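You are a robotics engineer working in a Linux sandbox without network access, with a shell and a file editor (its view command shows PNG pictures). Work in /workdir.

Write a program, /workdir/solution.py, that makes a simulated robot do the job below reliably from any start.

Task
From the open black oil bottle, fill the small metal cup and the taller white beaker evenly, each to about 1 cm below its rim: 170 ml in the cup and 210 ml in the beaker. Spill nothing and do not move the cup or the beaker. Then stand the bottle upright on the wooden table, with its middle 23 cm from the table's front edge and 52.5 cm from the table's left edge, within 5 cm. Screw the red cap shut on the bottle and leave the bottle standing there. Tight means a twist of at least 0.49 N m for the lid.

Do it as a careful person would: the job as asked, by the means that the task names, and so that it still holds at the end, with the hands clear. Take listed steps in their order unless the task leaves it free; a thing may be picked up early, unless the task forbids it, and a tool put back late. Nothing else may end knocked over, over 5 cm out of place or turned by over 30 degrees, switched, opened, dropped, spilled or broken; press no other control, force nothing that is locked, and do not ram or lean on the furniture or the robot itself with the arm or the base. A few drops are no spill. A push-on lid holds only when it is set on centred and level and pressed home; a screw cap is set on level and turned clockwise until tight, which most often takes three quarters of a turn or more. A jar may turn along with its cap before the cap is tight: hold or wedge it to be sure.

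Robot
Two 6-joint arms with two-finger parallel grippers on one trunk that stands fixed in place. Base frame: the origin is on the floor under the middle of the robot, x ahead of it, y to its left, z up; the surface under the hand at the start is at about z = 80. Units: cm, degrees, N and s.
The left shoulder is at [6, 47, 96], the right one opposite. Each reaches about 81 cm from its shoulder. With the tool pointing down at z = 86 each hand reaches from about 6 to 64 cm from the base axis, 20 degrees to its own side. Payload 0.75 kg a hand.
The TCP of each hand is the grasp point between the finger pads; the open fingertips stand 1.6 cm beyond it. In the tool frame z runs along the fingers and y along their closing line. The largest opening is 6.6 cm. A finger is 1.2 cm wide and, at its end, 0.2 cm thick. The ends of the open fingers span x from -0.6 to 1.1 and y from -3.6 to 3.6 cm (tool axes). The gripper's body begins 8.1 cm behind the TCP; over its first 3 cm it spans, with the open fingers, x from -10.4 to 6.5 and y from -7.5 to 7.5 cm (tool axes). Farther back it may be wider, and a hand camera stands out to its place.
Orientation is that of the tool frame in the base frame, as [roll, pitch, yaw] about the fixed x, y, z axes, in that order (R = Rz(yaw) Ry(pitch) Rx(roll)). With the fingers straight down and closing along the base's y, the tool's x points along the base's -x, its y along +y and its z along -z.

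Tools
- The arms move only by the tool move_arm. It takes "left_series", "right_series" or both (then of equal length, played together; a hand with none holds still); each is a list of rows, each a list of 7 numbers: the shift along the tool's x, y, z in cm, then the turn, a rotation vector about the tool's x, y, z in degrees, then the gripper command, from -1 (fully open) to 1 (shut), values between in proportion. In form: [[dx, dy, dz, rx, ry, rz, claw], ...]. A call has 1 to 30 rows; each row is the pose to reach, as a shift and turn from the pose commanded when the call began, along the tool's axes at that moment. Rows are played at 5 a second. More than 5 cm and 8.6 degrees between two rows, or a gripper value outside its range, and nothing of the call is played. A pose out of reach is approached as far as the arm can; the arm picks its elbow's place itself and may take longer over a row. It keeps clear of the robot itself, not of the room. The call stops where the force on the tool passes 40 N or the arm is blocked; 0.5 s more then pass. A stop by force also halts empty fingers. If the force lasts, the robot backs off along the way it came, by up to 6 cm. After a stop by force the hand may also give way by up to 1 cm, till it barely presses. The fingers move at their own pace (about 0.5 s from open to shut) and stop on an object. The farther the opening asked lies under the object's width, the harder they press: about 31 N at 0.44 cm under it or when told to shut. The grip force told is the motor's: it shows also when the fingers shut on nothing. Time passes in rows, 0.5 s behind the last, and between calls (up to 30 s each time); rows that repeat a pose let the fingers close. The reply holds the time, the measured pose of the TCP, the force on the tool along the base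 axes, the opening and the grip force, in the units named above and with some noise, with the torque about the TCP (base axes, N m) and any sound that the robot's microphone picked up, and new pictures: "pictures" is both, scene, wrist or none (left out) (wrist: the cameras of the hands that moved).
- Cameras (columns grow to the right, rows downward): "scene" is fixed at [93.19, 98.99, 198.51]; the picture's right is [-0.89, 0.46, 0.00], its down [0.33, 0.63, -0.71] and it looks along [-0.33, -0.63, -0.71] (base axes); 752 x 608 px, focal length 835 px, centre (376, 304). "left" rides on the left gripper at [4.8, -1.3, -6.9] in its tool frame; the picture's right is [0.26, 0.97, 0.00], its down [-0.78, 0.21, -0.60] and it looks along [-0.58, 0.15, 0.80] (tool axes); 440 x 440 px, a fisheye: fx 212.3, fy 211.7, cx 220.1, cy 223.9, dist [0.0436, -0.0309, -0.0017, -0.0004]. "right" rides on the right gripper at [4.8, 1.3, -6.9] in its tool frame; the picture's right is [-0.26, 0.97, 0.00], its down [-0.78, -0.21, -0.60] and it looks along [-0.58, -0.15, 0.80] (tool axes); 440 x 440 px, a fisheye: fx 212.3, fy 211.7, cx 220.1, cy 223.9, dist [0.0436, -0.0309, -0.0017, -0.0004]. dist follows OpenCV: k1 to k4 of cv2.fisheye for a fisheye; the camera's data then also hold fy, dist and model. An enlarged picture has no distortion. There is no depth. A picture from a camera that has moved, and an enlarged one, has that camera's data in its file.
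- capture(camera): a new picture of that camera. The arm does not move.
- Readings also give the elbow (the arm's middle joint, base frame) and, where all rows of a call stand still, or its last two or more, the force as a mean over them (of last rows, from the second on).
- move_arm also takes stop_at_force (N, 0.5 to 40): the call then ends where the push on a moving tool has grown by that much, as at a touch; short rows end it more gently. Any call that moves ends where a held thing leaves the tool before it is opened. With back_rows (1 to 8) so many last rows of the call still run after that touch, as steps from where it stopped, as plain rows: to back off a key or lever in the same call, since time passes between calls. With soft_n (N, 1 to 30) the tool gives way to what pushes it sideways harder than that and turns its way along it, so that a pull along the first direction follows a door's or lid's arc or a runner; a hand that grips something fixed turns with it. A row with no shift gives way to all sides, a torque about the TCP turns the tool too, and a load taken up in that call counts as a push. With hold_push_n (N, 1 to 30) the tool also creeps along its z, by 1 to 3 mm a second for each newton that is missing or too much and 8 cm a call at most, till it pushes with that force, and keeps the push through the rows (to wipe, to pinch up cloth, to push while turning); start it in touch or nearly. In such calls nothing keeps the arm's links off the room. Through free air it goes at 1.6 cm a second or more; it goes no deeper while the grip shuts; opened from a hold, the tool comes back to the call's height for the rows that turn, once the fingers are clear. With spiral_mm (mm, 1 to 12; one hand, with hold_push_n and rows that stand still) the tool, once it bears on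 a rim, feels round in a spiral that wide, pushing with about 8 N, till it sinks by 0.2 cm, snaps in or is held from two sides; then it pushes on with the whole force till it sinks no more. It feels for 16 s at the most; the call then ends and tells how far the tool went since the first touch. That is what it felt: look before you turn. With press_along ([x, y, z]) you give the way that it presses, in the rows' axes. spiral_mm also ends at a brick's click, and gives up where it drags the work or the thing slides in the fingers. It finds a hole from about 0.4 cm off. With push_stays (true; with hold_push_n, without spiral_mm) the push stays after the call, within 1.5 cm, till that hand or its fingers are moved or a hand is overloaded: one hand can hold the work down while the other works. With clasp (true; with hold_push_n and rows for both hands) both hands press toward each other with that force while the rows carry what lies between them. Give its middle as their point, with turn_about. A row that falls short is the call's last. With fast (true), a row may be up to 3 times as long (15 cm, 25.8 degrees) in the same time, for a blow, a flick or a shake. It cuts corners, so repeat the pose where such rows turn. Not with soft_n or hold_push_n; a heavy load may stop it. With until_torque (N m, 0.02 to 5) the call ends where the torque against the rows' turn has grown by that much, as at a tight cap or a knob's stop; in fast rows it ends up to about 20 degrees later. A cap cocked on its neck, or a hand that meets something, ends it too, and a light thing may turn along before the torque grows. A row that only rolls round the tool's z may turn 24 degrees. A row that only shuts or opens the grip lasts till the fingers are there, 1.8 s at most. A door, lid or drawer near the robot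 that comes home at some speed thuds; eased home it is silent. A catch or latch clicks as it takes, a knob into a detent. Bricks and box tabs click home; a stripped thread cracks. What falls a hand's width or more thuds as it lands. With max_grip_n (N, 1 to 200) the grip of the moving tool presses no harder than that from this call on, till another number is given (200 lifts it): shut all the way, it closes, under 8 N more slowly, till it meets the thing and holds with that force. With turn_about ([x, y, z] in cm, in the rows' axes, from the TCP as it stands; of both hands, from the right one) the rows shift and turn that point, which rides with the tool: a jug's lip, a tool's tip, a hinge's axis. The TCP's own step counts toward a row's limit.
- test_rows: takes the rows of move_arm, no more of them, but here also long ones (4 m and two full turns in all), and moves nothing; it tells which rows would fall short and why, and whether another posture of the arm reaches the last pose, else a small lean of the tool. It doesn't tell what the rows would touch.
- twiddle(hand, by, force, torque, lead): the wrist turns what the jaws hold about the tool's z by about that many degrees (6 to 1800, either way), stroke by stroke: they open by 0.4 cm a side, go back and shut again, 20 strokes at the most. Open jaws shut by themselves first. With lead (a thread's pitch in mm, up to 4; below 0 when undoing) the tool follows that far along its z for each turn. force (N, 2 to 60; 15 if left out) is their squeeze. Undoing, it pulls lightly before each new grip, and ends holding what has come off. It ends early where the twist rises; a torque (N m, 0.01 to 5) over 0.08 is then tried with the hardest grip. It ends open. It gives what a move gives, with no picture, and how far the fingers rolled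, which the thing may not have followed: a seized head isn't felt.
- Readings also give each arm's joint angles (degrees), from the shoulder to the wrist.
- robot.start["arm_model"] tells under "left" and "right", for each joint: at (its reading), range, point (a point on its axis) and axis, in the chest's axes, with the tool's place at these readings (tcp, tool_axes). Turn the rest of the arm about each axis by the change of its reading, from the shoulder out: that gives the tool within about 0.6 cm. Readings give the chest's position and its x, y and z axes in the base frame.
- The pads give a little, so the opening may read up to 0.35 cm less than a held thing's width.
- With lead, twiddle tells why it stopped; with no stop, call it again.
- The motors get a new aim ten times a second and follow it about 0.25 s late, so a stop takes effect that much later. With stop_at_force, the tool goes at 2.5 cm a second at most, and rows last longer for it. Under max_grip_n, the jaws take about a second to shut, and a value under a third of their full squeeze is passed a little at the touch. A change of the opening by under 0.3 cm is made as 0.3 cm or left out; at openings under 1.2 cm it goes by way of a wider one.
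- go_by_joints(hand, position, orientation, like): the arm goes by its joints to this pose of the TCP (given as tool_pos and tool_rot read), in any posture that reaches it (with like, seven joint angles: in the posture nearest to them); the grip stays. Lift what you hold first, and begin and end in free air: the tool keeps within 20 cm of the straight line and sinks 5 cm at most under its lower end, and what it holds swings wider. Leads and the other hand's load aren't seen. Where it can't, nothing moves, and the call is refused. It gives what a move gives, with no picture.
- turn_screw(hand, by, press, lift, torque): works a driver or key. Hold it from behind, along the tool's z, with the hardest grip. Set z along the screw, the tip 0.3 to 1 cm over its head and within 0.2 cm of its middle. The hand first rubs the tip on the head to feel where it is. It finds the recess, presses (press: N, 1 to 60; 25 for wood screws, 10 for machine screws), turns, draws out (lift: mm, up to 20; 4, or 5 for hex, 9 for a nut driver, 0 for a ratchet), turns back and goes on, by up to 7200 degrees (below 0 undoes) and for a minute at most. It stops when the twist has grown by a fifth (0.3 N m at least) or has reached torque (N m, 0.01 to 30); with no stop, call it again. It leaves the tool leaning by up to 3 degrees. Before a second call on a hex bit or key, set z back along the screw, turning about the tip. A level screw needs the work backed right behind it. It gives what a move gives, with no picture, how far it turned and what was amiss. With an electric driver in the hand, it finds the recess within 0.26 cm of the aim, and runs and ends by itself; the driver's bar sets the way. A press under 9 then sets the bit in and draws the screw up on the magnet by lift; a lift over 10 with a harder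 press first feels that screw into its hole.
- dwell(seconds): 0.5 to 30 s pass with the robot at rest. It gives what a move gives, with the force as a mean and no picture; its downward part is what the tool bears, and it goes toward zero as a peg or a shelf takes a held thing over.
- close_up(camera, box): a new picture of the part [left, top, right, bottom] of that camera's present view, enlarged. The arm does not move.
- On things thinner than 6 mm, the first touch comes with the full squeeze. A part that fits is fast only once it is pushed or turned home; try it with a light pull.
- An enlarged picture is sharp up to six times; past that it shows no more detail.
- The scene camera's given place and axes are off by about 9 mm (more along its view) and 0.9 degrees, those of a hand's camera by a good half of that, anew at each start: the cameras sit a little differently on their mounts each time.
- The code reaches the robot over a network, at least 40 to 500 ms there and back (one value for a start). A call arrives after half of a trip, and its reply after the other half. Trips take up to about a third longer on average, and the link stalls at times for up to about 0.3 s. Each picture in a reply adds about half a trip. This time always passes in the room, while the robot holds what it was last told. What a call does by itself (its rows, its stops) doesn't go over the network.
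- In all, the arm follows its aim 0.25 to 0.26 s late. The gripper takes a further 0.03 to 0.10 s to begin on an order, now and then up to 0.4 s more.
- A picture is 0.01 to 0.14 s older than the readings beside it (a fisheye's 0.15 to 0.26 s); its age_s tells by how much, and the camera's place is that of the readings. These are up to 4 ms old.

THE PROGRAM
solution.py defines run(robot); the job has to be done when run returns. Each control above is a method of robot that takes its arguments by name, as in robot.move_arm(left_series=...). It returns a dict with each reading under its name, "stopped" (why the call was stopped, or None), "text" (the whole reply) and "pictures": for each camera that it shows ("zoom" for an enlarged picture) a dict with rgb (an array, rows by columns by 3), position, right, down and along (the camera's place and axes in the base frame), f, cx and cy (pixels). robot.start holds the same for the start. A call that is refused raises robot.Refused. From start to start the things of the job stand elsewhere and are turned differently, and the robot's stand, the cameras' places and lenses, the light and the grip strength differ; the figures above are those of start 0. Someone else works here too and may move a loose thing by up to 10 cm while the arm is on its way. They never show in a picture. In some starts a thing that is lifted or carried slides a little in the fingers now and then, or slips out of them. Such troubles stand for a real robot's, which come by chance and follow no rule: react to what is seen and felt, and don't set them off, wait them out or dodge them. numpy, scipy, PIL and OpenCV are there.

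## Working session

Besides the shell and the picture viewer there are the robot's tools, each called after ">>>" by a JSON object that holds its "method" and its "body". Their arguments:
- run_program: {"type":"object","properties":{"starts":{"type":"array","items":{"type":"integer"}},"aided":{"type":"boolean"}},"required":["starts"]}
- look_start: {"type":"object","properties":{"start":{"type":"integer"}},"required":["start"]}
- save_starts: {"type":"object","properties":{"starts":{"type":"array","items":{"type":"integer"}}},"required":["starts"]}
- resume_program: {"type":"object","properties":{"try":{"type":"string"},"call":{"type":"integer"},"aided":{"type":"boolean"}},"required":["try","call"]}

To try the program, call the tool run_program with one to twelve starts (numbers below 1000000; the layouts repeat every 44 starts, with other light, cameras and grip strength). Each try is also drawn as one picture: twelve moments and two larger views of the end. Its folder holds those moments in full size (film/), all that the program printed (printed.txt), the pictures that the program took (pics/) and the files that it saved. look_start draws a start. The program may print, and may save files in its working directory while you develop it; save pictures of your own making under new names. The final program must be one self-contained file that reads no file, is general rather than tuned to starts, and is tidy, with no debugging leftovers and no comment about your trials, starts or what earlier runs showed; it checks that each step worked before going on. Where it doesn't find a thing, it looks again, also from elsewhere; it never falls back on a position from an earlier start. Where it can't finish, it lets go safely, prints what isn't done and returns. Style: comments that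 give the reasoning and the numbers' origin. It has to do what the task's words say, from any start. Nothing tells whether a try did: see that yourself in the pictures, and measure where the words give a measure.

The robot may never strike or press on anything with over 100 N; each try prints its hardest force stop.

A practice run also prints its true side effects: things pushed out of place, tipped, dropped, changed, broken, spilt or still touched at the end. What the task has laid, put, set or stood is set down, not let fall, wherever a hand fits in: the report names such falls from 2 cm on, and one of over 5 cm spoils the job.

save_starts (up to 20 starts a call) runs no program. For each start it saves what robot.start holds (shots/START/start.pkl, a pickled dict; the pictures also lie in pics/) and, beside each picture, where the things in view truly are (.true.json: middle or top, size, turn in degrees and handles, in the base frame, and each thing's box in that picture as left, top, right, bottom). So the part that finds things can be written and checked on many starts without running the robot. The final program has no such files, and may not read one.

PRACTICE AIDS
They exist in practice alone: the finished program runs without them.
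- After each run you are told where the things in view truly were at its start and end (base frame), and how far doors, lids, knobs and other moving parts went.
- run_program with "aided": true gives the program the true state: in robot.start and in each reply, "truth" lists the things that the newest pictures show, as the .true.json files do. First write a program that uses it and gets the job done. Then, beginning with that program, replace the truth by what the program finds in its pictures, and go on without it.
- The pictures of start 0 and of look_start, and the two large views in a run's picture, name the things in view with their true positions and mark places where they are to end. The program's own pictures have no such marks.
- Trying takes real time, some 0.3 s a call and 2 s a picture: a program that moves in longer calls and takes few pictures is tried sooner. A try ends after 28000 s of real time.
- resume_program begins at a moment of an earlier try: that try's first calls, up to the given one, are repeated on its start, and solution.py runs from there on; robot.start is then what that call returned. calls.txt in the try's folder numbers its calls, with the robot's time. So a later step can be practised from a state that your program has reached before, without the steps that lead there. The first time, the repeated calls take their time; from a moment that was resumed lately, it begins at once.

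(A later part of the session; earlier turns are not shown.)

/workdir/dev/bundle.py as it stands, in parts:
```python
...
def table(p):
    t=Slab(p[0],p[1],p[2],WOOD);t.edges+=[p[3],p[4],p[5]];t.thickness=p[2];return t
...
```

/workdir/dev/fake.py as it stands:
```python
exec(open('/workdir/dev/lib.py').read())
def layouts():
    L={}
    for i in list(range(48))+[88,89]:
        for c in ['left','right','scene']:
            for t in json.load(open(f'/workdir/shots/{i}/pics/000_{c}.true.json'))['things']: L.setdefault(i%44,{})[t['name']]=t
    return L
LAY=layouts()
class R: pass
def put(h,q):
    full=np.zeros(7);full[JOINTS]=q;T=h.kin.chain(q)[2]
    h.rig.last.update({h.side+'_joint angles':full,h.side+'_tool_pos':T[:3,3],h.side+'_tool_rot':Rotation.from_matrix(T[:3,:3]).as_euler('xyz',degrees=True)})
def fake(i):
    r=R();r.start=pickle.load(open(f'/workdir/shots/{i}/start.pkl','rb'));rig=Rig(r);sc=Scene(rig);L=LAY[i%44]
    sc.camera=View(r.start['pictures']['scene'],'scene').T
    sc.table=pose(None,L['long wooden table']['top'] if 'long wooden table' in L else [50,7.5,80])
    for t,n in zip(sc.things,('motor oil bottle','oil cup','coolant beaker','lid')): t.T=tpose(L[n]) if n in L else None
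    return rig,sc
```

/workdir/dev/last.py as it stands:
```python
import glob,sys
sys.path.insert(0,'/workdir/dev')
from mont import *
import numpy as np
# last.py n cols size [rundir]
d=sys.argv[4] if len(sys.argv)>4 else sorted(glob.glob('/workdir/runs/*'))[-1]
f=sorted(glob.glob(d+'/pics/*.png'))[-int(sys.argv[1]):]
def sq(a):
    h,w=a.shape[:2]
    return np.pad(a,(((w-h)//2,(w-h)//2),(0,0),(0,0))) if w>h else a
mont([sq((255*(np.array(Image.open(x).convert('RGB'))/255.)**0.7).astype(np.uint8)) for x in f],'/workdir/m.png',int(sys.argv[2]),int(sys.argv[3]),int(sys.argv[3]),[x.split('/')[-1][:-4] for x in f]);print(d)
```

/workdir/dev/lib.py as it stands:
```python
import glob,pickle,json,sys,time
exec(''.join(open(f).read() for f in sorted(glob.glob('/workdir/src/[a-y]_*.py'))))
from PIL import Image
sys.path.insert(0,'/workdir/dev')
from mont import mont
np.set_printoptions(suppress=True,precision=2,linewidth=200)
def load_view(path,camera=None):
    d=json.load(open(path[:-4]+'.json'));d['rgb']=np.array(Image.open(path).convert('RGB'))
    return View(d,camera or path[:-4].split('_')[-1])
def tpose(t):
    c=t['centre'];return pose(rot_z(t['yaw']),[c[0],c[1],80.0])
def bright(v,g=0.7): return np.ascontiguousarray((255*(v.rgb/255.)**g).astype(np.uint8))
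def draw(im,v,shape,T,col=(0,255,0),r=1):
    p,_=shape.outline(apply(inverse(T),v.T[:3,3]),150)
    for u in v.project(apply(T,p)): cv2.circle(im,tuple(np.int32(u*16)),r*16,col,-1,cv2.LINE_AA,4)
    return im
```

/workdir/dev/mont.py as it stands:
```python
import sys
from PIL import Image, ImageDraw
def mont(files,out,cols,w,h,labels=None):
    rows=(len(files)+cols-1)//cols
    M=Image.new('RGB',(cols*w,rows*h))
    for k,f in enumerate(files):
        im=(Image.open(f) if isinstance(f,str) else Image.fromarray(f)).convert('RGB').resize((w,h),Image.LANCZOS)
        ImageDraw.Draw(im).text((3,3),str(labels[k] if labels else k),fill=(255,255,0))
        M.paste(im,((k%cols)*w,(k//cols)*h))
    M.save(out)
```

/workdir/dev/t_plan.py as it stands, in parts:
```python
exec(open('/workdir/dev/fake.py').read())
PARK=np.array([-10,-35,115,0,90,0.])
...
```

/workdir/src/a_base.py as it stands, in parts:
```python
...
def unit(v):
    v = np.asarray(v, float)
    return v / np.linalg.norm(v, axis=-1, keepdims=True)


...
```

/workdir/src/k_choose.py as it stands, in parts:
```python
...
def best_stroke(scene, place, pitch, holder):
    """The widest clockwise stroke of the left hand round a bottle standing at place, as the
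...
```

View /workdir/m.png

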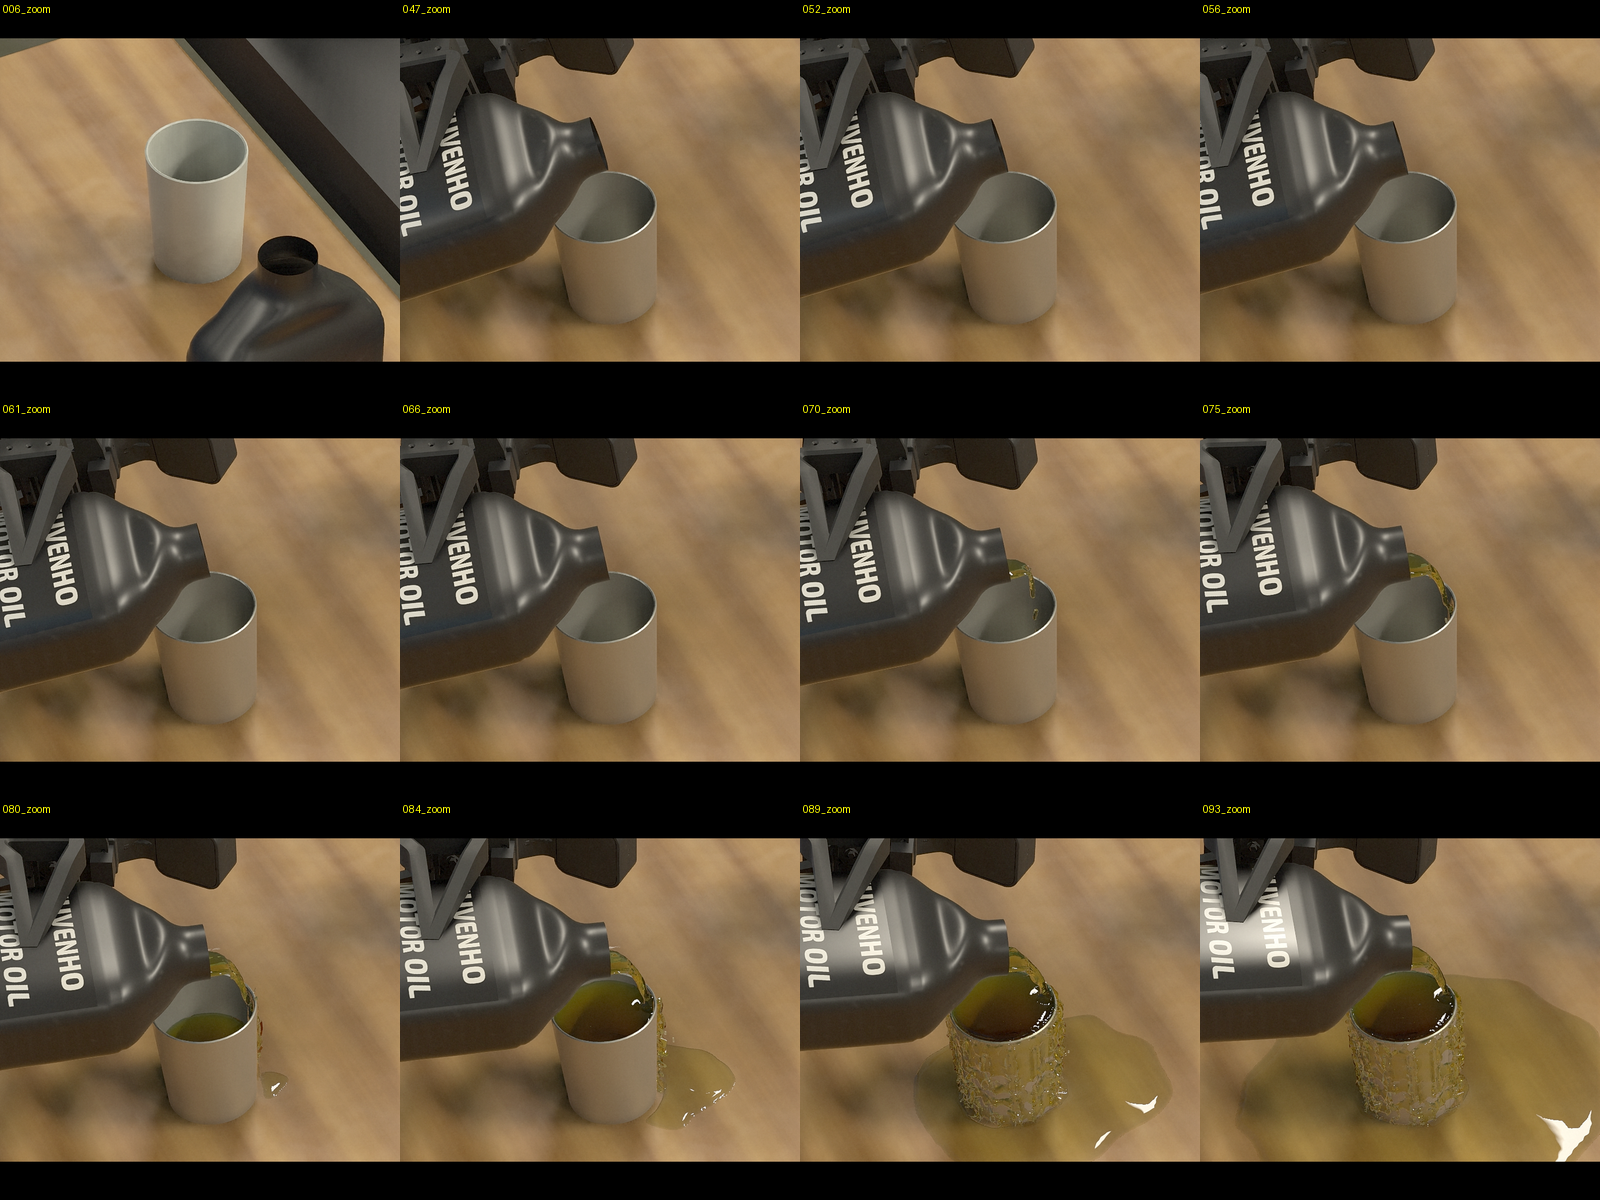

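```bash
cd /workdir && cat > dev/t_dbg.py <<'EOF'
exec(open('/workdir/dev/fake.py').read())
PARK=np.array([-10,-35,115,0,90,0.])
for i in eval(sys.argv[1]):
    rig,sc=fake(i);put(rig.left,PARK);h=rig.right
    print(i,sc.table[:3,3],rig.left.kin.shoulder,[(t.name,None if t.T is None else t.place) for t in sc.things])
    goal=sc.table[:3,3]+[-7,0,0]
    for off in (0,2,3.5):
        p=goal+off*unit((rig.left.kin.shoulder-goal)*[1,1,0])
        print(off,[(pitch,7.5*(len(best_stroke(sc,p,pitch,np.zeros((0,4)))[0])-1)) for pitch in (65,55,45,38,30,20,10)])
EOF
python3 dev/t_dbg.py '[1,30,35,43,28]' 2>&1; python3 - <<'EOF'
exec(open('/workdir/dev/fake.py').read())
for i in range(44):
    L=LAY[i];print(i,L.get('long wooden table',{}).get('top'),end='; ')
import pickle
print()
for i in list(range(48)):
    s=pickle.load(open(f'/workdir/shots/{i}/start.pkl','rb'));print(i,np.round(s['pictures']['scene']['position']),np.round(s['chest position'],1),end='; ')
EOF
```

```text
1 [50.  -2.5 80. ] [ 6.01 47.   95.99] [('bottle', array([54.9,  5.8, 80. ])), ('cup', array([ 68.4, -27.9,  80. ])), ('beaker', array([ 42.5, -16.7,  80. ])), ('cap', array([41.,  8., 80.]))]
0 [(65, -7.5), (55, 75.0), (45, 105.0), (38, 105.0), (30, 52.5), (20, 52.5), (10, 60.0)]
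2 [(65, 60.0), (55, 105.0), (45, 105.0), (38, 105.0), (30, 60.0), (20, 67.5), (10, 67.5)]
3.5 [(65, 90.0), (55, 105.0), (45, 105.0), (38, 60.0), (30, 67.5), (20, 67.5), (10, 67.5)]
30 [ 50.  -12.5  80. ] [ 6.01 47.01 95.99] [('bottle', array([ 25.7, -18.1,  80. ])), ('cup', array([ 65.8, -23.4,  80. ])), ('beaker', array([ 37.5, -29.1,  80. ])), ('cap', None)]
0 [(65, -7.5), (55, -7.5), (45, -7.5), (38, 45.0), (30, 75.0), (20, 30.0), (10, 37.5)]
2 [(65, -7.5), (55, -7.5), (45, 45.0), (38, 60.0), (30, 37.5), (20, 30.0), (10, 45.0)]
3.5 [(65, -7.5), (55, -7.5), (45, 60.0), (38, 75.0), (30, 37.5), (20, 37.5), (10, 45.0)]
35 [50.   7.5 80. ] [ 6.01 47.01 96.  ] [('bottle', array([38.6, 13.4, 80. ])), ('cup', array([ 44.8, -10.7,  80. ])), ('beaker', array([ 35.8, -22.4,  80. ])), ('cap', array([22.8, 18. , 80. ]))]
0 [(65, 105.0), (55, 105.0), (45, 105.0), (38, 67.5), (30, 60.0), (20, 67.5), (10, 105.0)]
2 [(65, 105.0), (55, 105.0), (45, 105.0), (38, 67.5), (30, 60.0), (20, 67.5), (10, 105.0)]
3.5 [(65, 105.0), (55, 105.0), (45, 105.0), (38, 67.5), (30, 60.0), (20, 67.5), (10, 105.0)]
43 [50.   2.5 80. ] [ 6.   46.99 96.  ] [('bottle', array([60.3,  3.4, 80. ])), ('cup', array([ 72.5, -12.1,  80. ])), ('beaker', array([ 40.2, -11.6,  80. ])), ('cap', array([41.9, 13. , 80. ]))]
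0 [(65, 90.0), (55, 105.0), (45, 105.0), (38, 67.5), (30, 67.5), (20, 67.5), (10, 67.5)]
2 [(65, 105.0), (55, 105.0), (45, 105.0), (38, 67.5), (30, 60.0), (20, 67.5), (10, 105.0)]
3.5 [(65, 105.0), (55, 105.0), (45, 105.0), (38, 67.5), (30, 60.0), (20, 67.5), (10, 105.0)]
28 [55.  22.5 80. ] [ 6.01 47.   96.01] [('bottle', array([31.2,  7.3, 80. ])), ('cup', array([56.5,  3. , 80. ])), ('beaker', array([51.7, -8.3, 80. ])), ('cap', array([34. , 22.4, 80. ]))]
0 [(65, 105.0), (55, 105.0), (45, 105.0), (38, 67.5), (30, 60.0), (20, 67.5), (10, 105.0)]
2 [(65, 105.0), (55, 105.0), (45, 105.0), (38, 67.5), (30, 60.0), (20, 67.5), (10, 105.0)]
3.5 [(65, 105.0), (55, 105.0), (45, 105.0), (38, 67.5), (30, 60.0), (20, 67.5), (10, 105.0)]
0 [50.0, 2.5, 80.0]; 1 [50.0, -2.5, 80.0]; 2 [50.0, -2.5, 80.0]; 3 [50.0, 17.5, 80.0]; 4 [50.0, 2.5, 80.0]; 5 [50.0, 7.5, 80.0]; 6 [50.0, 7.5, 80.0]; 7 [55.0, 12.5, 80.0]; 8 [50.0, 7.5, 80.0]; 9 [50.0, 2.5, 80.0]; 10 [50.0, 12.5, 80.0]; 11 [50.0, 2.5, 80.0]; 12 [55.0, 2.5, 80.0]; 13 [50.0, 2.5, 80.0]; 14 [50.0, 7.5, 80.0]; 15 [50.0, 12.5, 80.0]; 16 [50.0, 12.5, 80.0]; 17 [50.0, 7.5, 80.0]; 18 [55.0, 2.5, 80.0]; 19 [50.0, 12.5, 80.0]; 20 [50.0, -2.5, 80.0]; 21 [50.0, 12.5, 80.0]; 22 [50.0, 12.5, 80.0]; 23 [50.0, 7.5, 80.0]; 24 [55.0, 12.5, 80.0]; 25 [55.0, 7.5, 80.0]; 26 None; 27 [50.0, 7.5, 80.0]; 28 [55.0, 22.5, 80.0]; 29 [50.0, -2.5, 80.0]; 30 [50.0, -12.5, 80.0]; 31 [55.0, 7.5, 80.0]; 32 [50.0, -2.5, 80.0]; 33 [50.0, 7.5, 80.0]; 34 [50.0, 2.5, 80.0]; 35 [50.0, 7.5, 80.0]; 36 [50.0, 7.5, 80.0]; 37 [50.0, 7.5, 80.0]; 38 [50.0, 2.5, 80.0]; 39 [50.0, -2.5, 80.0]; 40 [50.0, 7.5, 80.0]; 41 [50.0, 7.5, 80.0]; 42 [50.0, 2.5, 80.0]; 43 [50.0, 2.5, 80.0]; 
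0 [ 93.  99. 199.] [-0. -0. 96.]; 1 [ 90.  79. 179.] [ 0.  0. 96.]; 2 [ 68. -81. 172.] [-0.  0. 96.]; 3 [ 75. 105. 161.] [-0.  0. 96.]; 4 [ 28. -63. 185.] [ 0. -0. 96.]; 5 [ 75. -76. 165.] [-0.  0. 96.]; 6 [ 26. -84. 162.] [ 0. -0. 96.]; 7 [ 87.  91. 169.] [-0. -0. 96.]; 8 [ 76. -45. 194.] [ 0.  0. 96.]; 9 [ 67.  75. 183.] [ 0. -0. 96.]; 10 [ 46. -71. 176.] [ 0. -0. 96.]; 11 [ 74. -63. 185.] [ 0. -0. 96.]; 12 [ 83. -56. 188.] [-0. -0. 96.]; 13 [ 81.  94. 208.] [-0. -0. 96.]; 14 [ 75. -67. 177.] [-0.  0. 96.]; 15 [ 79. -41. 192.] [ 0.  0. 96.]; 16 [  33. -106.  189.] [ 0. -0. 96.]; 17 [ 76.  82. 176.] [-0. -0. 96.]; 18 [ 28.  91. 166.] [ 0.  0. 96.]; 19 [ 65. -70. 172.] [ 0. -0. 96.]; 20 [ 82.  85. 177.] [ 0.  0. 96.]; 21 [ 79. -52. 184.] [-0.  0. 96.]; 22 [ 51. -66. 180.] [ 0. -0. 96.]; 23 [ 82.  94. 157.] [-0. -0. 96.]; 24 [ 66. -58. 185.] [ 0.  0. 96.]; 25 [ 50.  80. 185.] [ 0.  0. 96.]; 26 [ -2.  65. 195.] [-0.  0. 96.]; 27 [ 29. -73. 218.] [ 0.  0. 96.]; 28 [ 87. -94. 180.] [ 0. -0. 96.]; 29 [ 87.  93. 203.] [ 0. -0. 96.]; 30 [ 44.  78. 178.] [ 0.  0. 96.]; 31 [ 85.  75. 180.] [-0.  0. 96.]; 32 [ 84.  73. 217.] [ 0.  0. 96.]; 33 [ 86.  84. 168.] [-0.  0. 96.]; 34 [ 79. -86. 156.] [ 0. -0. 96.]; 35 [ 77. -57. 185.] [ 0.  0. 96.]; 36 [ 67.  90. 171.] [ 0. -0. 96.]; 37 [ 46.  74. 186.] [ 0. -0. 96.]; 38 [ 74.  83. 172.] [-0.  0. 96.]; 39 [ 56. -87. 168.] [-0. -0. 96.]; 40 [ 46.  84. 177.] [-0.  0. 96.]; 41 [ 75.  90. 168.] [-0. -0. 96.]; 42 [102. 131. 221.] [ 0.  0. 96.]; 43 [ 96.  78. 160.] [ 0. -0. 96.]; 44 [ 96.  98. 198.] [ 0. -0. 96.]; 45 [ -7.  81. 170.] [ 0. -0. 96.]; 46 [ 13. -56. 192.] [-0. -0. 96.]; 47 [ 84.  95. 168.] [ 0. -0. 96.]; 
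```

```bash
cd /workdir && cat exp/e10.py exp/e8b.py; ls runs/017_start0/pics | tail -12; python3 dev/last.py 6 3 520 runs/017_start0
```

```text
def rows_of(h,poses):
    return [[*map(float,D[:3,3]),*map(float,vec_of(D[:3,:3])),float(h.claw)] for D in [inverse(h.commanded)@T for T in poses]]
def run(robot):
    rig,sc,_=restore(robot); h=rig.right; l=rig.left
    rng=np.random.default_rng(0); out=[]
    q=np.array([60,-10,100,0,70,60.]); l.bias*=0
    l.jump(q)
    for k in range(260):
        if k<130:
            R=tool_axes(rng.uniform(-110,10),rng.choice([rng.uniform(0,90),rng.uniform(60,90)]),rng.choice([0,180,rng.uniform(-180,180)]))
            p=np.array([rng.uniform(12,26),rng.uniform(-5,25),76.])
            poses=[pose(R,p+[0,0,32]),pose(R,p)]
        else:
            R=tool_axes(rng.uniform(-130,30),rng.uniform(20,90),rng.choice([0,180,rng.uniform(-180,180)]))
            p=h.pose[:3,3]-h.pose[:3,2]*rng.uniform(0,14)+[*rng.normal(0,4,2),0]
            poses=[pose(R,p+[0,0,32]),pose(R,p)]
        if not l.kin.solve(poses[0]): continue
        try: r=robot.test_rows(left_series=rows_of(l,poses))
        except robot.Refused as e: continue
        out.append((k,poses,r['text']))
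    pickle.dump((out,h.read_joints,h.commanded,h.opening),open('probe.pkl','wb'))
def best_q(h,T,sp,need=1.0):
    s=[q for q in h.kin.solve(T) if h.kin.margin(q)>5 and sp.room(q)>need]
    return min(s,key=lambda q:np.abs(q-h.joints).sum()) if s else None
def run(robot):
    rig,sc,_=restore(robot); h=rig.right; l=rig.left
    l.bias*=0; l.jump(np.array([10,-20,90,0,100,0.]))
    for q in ([10,-20,90,0,-50,0.],[10,-10,80,90,40,-60.],[0,-10,70,150,-60,40.],[10,-20,90,-30,60,-100.],[10,-20,90,-120,-30,100.],[10,-20,90,0,100,0.]):
        q=np.array(q); s=l.drive(between(l.joints,q)); log('cross',q,l.joints.round(1),s,[x for x in rig.last['text'].split('\n') if 'reach' in x])
    pitch=55
    az=-100
    R=tool_axes(az,pitch,0); G=pose(R,sc.cap.place+[0,0,1.25]-R@[0.35,0,1.1])
    sp=Space(sc,l); q=best_q(l,shifted(G,-7*R[:,2]+[0,0,1]),sp); log('cap q',q)
    go(sc,l,q); log(sc.fix(l),l.errors.round(2))
    v=sc.view(l); z=sc.close_view(v,sc.cap,sc.cap.T); T,s=sc.fit(z,sc.cap,sc.cap.T,0.4); log('cap',s.match,(T-sc.cap.T)[:3,3].round(2))
    G=pose(R,T[:3,3]+[0,0,1.25]-R@[0.35,0,1.1])
    l.move(G,speed=4); l.settle(G); sc.view(l); st(rig,l,'at cap','lid')
    l.grip(1,rows=4); v=sc.view(l); st(rig,l,'shut','lid')
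    l.held=sc.cap; l.grasp=inverse(l.pose)@T
    l.move(shifted(l.pose,[0,0,6]),speed=6); v=sc.view(l); st(rig,l,'up','lid'); rig.zoom(v,sc.cap.corners(l.pose@l.grasp),0.1)
    az=azimuth(sc.bottle.place-l.kin.shoulder)+45
    C=pose(rot_z(az)@rot_z(-azimuth(R[:,2])),sc.bottle.place+[0,0,25])
    sp=Space(sc,l,load=(l.held,l.grasp)); q=best_q(l,C@inverse(l.grasp),sp); q=[x for x in l.kin.solve(C@inverse(l.grasp)) if x[4]>0][0]; log('over q',q)
    go(sc,l,q); log(sc.fix(l),l.errors.round(2)); l.settle(C@inverse(l.grasp))
    v=sc.view(l); rig.zoom(v,cube(sc.bottle.place+[0,0,23],[2.5,2.5,4]),0.0); st(rig,l,'over','lid'); st(rig,h,'hold','bottle')
    v=sc.view(); rig.zoom(v,cube(sc.bottle.place+[0,0,23],[2.5,2.5,4]),0.0)
    save(sc,'over')
077_zoom.json
077_zoom.png
081_left.json
081_left.png
083_left.json
083_left.png
084_zoom.json
084_zoom.png
085_scene.json
085_scene.png
086_zoom.json
086_zoom.png
runs/017_start0
```

View /workdir/m.png

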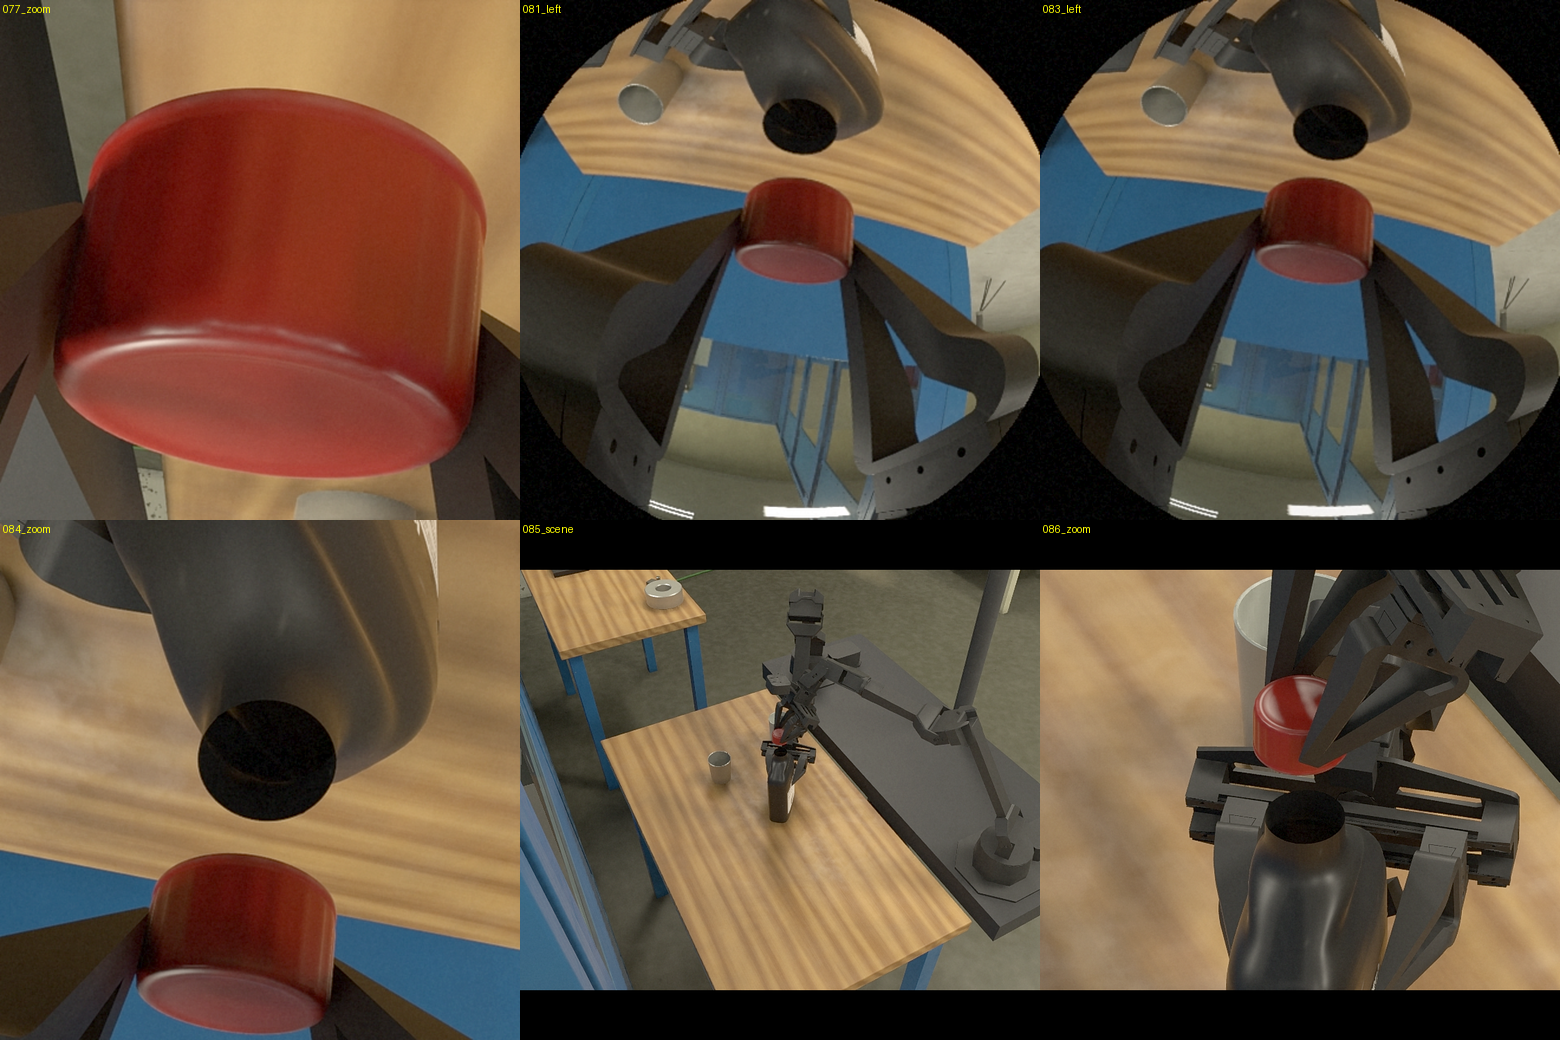

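```bash
cd /workdir && grep -h -o "[^']*commanded pose[^']*" runs/*/log.txt | sort | uniq -c | head; grep -h -o "[^']*out of reach[^']*" runs/*/log.txt | cut -c1-260 | sort | uniq -c | head -5; grep -h "turn \|open\|regrip\|down" runs/018_start0/log.txt | cut -c1-260 | head -50
```

```text
      2 stopped in row 5 (left hand): it sank and bears again, or is held from two sides; the commanded pose is now the measured one
      1    > move_arm ["left hand out of reach, approached as far as the arm can: row 9 (row 9: the arm would meet the robot
down 1.5 tcp [ 42.3    3.33 105.38] az -6 F [-2.1, 4.7, -5.0] M [-0.2, 0.01, -0.13] Mr -0.01 op 3.84 lid [43.0, 2.2, 104.2] -177.0 0 b [43.0, 2.4, 91.2] 50.0 1 []
down 2.5 tcp [ 42.31   3.27 104.57] az -7 F [7.1, -11.0, 5.4] M [0.14, 0.18, 0.13] Mr -0.04 op 3.84 lid [43.0, 2.2, 103.4] -177.0 0 b [43.0, 2.4, 91.2] 50.0 1 []
down 3.0 tcp [ 42.27   3.36 104.23] az -7 F [1.5, -1.3, -1.0] M [-0.16, -0.06, -0.13] Mr -0.04 op 3.84 lid [43.0, 2.3, 103.1] -177.0 0 b [43.0, 2.4, 91.2] 50.0 1 []
down 3.5 tcp [ 42.28   3.36 103.66] az -7 F [-1.6, 2.9, -3.7] M [-0.13, -0.21, -0.07] Mr 0.01 op 3.84 lid [43.0, 2.3, 102.5] -177.0 0 b [43.0, 2.4, 91.2] 50.0 1 []
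down 4.0 tcp [ 42.32   3.43 103.04] az -6 F [2.4, -2.6, -0.5] M [0.12, 0.12, 0.06] Mr -0.06 op 3.84 lid [43.0, 2.3, 101.9] -177.0 0 b [43.0, 2.4, 91.2] 50.0 0 []
down 4.5 tcp [ 42.32   3.44 103.02] az -7 F [-3.6, 7.0, -3.0] M [0.05, -0.05, -0.11] Mr 0.08 op 3.84 lid [43.0, 2.3, 101.9] -177.0 0 b [43.0, 2.4, 91.2] 50.0 0 []
down 5.0 tcp [ 42.42   3.37 103.01] az -7 F [-5.0, 8.1, -1.7] M [-0.15, -0.35, -0.24] Mr -0.04 op 3.84 lid [43.1, 2.2, 101.9] -177.0 1 b [43.0, 2.3, 91.2] 50.0 1 []
turn 0 30 None tcp [ 42.45   3.47 102.96] az -37 F [4.3, -10.4, 9.3] M [0.5, 0.28, 0.16] Mr 0.05 op 3.84 lid [43.2, 2.2, 101.8] 153.0 1 b [43.0, 2.3, 91.2] 50.0 1 []
turn 0 60 None tcp [ 42.48   3.48 102.97] az -66 F [-1.0, 0.1, 2.1] M [-0.44, 0.13, 0.07] Mr -0.09 op 3.84 lid [43.1, 2.2, 101.8] 124.0 1 b [43.0, 2.3, 91.2] 50.0 1 []
turn 0 90 None tcp [ 42.53   3.49 102.97] az -96 F [-7.6, 5.5, -1.4] M [-0.36, 0.22, 0.17] Mr -0.14 op 3.84 lid [43.0, 2.3, 101.8] 93.0 0 b [43.0, 2.3, 91.2] 50.0 0 []
open tcp [ 42.63   3.66 102.86] az -96 F [-8.7, 7.3, -3.1] M [-0.31, -0.1, 0.19] Mr -0.03 op 5.62 lid [43.0, 2.3, 101.8] 93.0 0 b [43.0, 2.3, 91.2] 50.0 0 []
regrip tcp [ 42.26   3.38 102.8 ] az -6 F [-1.9, 4.5, 0.1] M [0.06, -0.14, 0.0] Mr 0.03 op 3.8 lid [43.1, 2.3, 101.8] 93.0 0 b [43.0, 2.3, 91.2] 50.0 0 []
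turn 1 30 None tcp [ 42.41   3.45 102.77] az -37 F [8.8, -12.5, 9.4] M [0.38, 0.52, 0.19] Mr 0.01 op 3.8 lid [43.2, 2.2, 101.7] 63.0 1 b [43.1, 2.3, 91.2] 50.0 1 []
turn 1 60 None tcp [ 42.48   3.53 102.78] az -66 F [-6.2, 5.5, -0.2] M [-0.4, -0.14, 0.09] Mr -0.09 op 3.8 lid [43.1, 2.1, 101.7] 34.0 1 b [43.1, 2.3, 91.2] 50.0 1 []
turn 1 90 None tcp [ 42.45   3.58 102.81] az -97 F [3.8, -3.9, 4.4] M [0.18, 0.44, -0.12] Mr 0.01 op 3.8 lid [43.0, 2.2, 101.7] 4.0 1 b [43.0, 2.3, 91.2] 50.0 1 []
open tcp [ 42.52   3.62 102.77] az -96 F [4.1, -4.5, 3.3] M [0.16, 0.31, -0.11] Mr 0.05 op 5.59 lid [43.0, 2.2, 101.7] 4.0 1 b [43.0, 2.3, 91.2] 50.0 1 []
regrip tcp [ 42.27   3.34 102.75] az -7 F [2.7, -5.9, 2.2] M [0.29, 0.03, 0.14] Mr -0.01 op 3.84 lid [43.0, 2.2, 101.7] 4.0 1 b [43.0, 2.3, 91.2] 50.0 1 []
turn 2 30 None tcp [ 42.36   3.43 102.69] az -37 F [2.5, -4.6, 2.6] M [0.08, 0.04, 0.05] Mr -0.07 op 3.84 lid [43.1, 2.2, 101.7] -26.0 1 b [43.1, 2.3, 91.2] 50.0 1 []
turn 2 60 None tcp [ 42.41   3.48 102.69] az -67 F [-0.6, -1.5, 0.9] M [-0.13, 0.06, 0.07] Mr -0.02 op 3.84 lid [43.0, 2.2, 101.6] -56.0 1 b [43.0, 2.3, 91.2] 50.0 1 []
turn 2 90 None tcp [ 42.76   3.64 102.71] az -96 F [-8.6, 5.2, -0.3] M [-0.18, 0.01, 0.81] Mr -0.62 op 3.84 lid [43.3, 2.3, 101.6] -80.0 1 b [43.1, 2.3, 91.2] 50.0 1 []
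open tcp [ 42.8    3.69 102.67] az -96 F [-0.5, 0.6, -0.6] M [-0.24, -0.09, 0.19] Mr -0.14 op 5.62 lid [43.2, 2.3, 101.6] -79.0 1 b [43.1, 2.3, 91.2] 50.0 1 []
regrip tcp [ 42.24   3.39 102.69] az -7 F [-1.0, -0.8, 0.1] M [0.36, -0.04, 0.18] Mr -0.01 op 3.8 lid [43.2, 2.2, 101.6] -79.0 1 b [43.1, 2.3, 91.2] 50.0 1 []
turn 3 30 None tcp [ 42.68   3.59 102.67] az -36 F [1.6, -1.6, 0.8] M [-0.31, -0.37, 0.51] Mr -0.67 op 3.76 lid [43.2, 2.5, 101.6] -89.0 1 b [43.1, 2.4, 91.2] 48.0 1 []
turn 3 60 None tcp [ 42.67   3.7  102.66] az -66 F [1.7, -2.5, 0.8] M [0.04, 0.14, 0.74] Mr -0.71 op 3.76 lid [43.2, 2.5, 101.6] -90.0 1 b [43.1, 2.4, 91.2] 48.0 1 []
turn 3 90 None tcp [ 43.01   3.69 102.7 ] az -95 F [10.6, -9.7, 8.8] M [0.37, 0.32, 0.83] Mr -0.84 op 3.8 lid [43.5, 2.2, 101.6] -91.0 1 b [43.3, 2.2, 91.2] 47.0 1 []
open tcp [ 42.95   3.7  102.63] az -95 F [7.9, -6.4, 4.7] M [0.05, 0.05, 0.02] Mr -0.1 op 5.59 lid [43.2, 2.4, 101.6] -90.0 1 b [43.1, 2.3, 91.2] 48.0 1 []
regrip tcp [ 42.27   3.42 102.68] az -7 F [-2.8, 4.4, 0.5] M [0.18, -0.17, 0.08] Mr -0.01 op 3.84 lid [43.2, 2.3, 101.6] -90.0 0 b [43.1, 2.3, 91.2] 48.0 0 []
```

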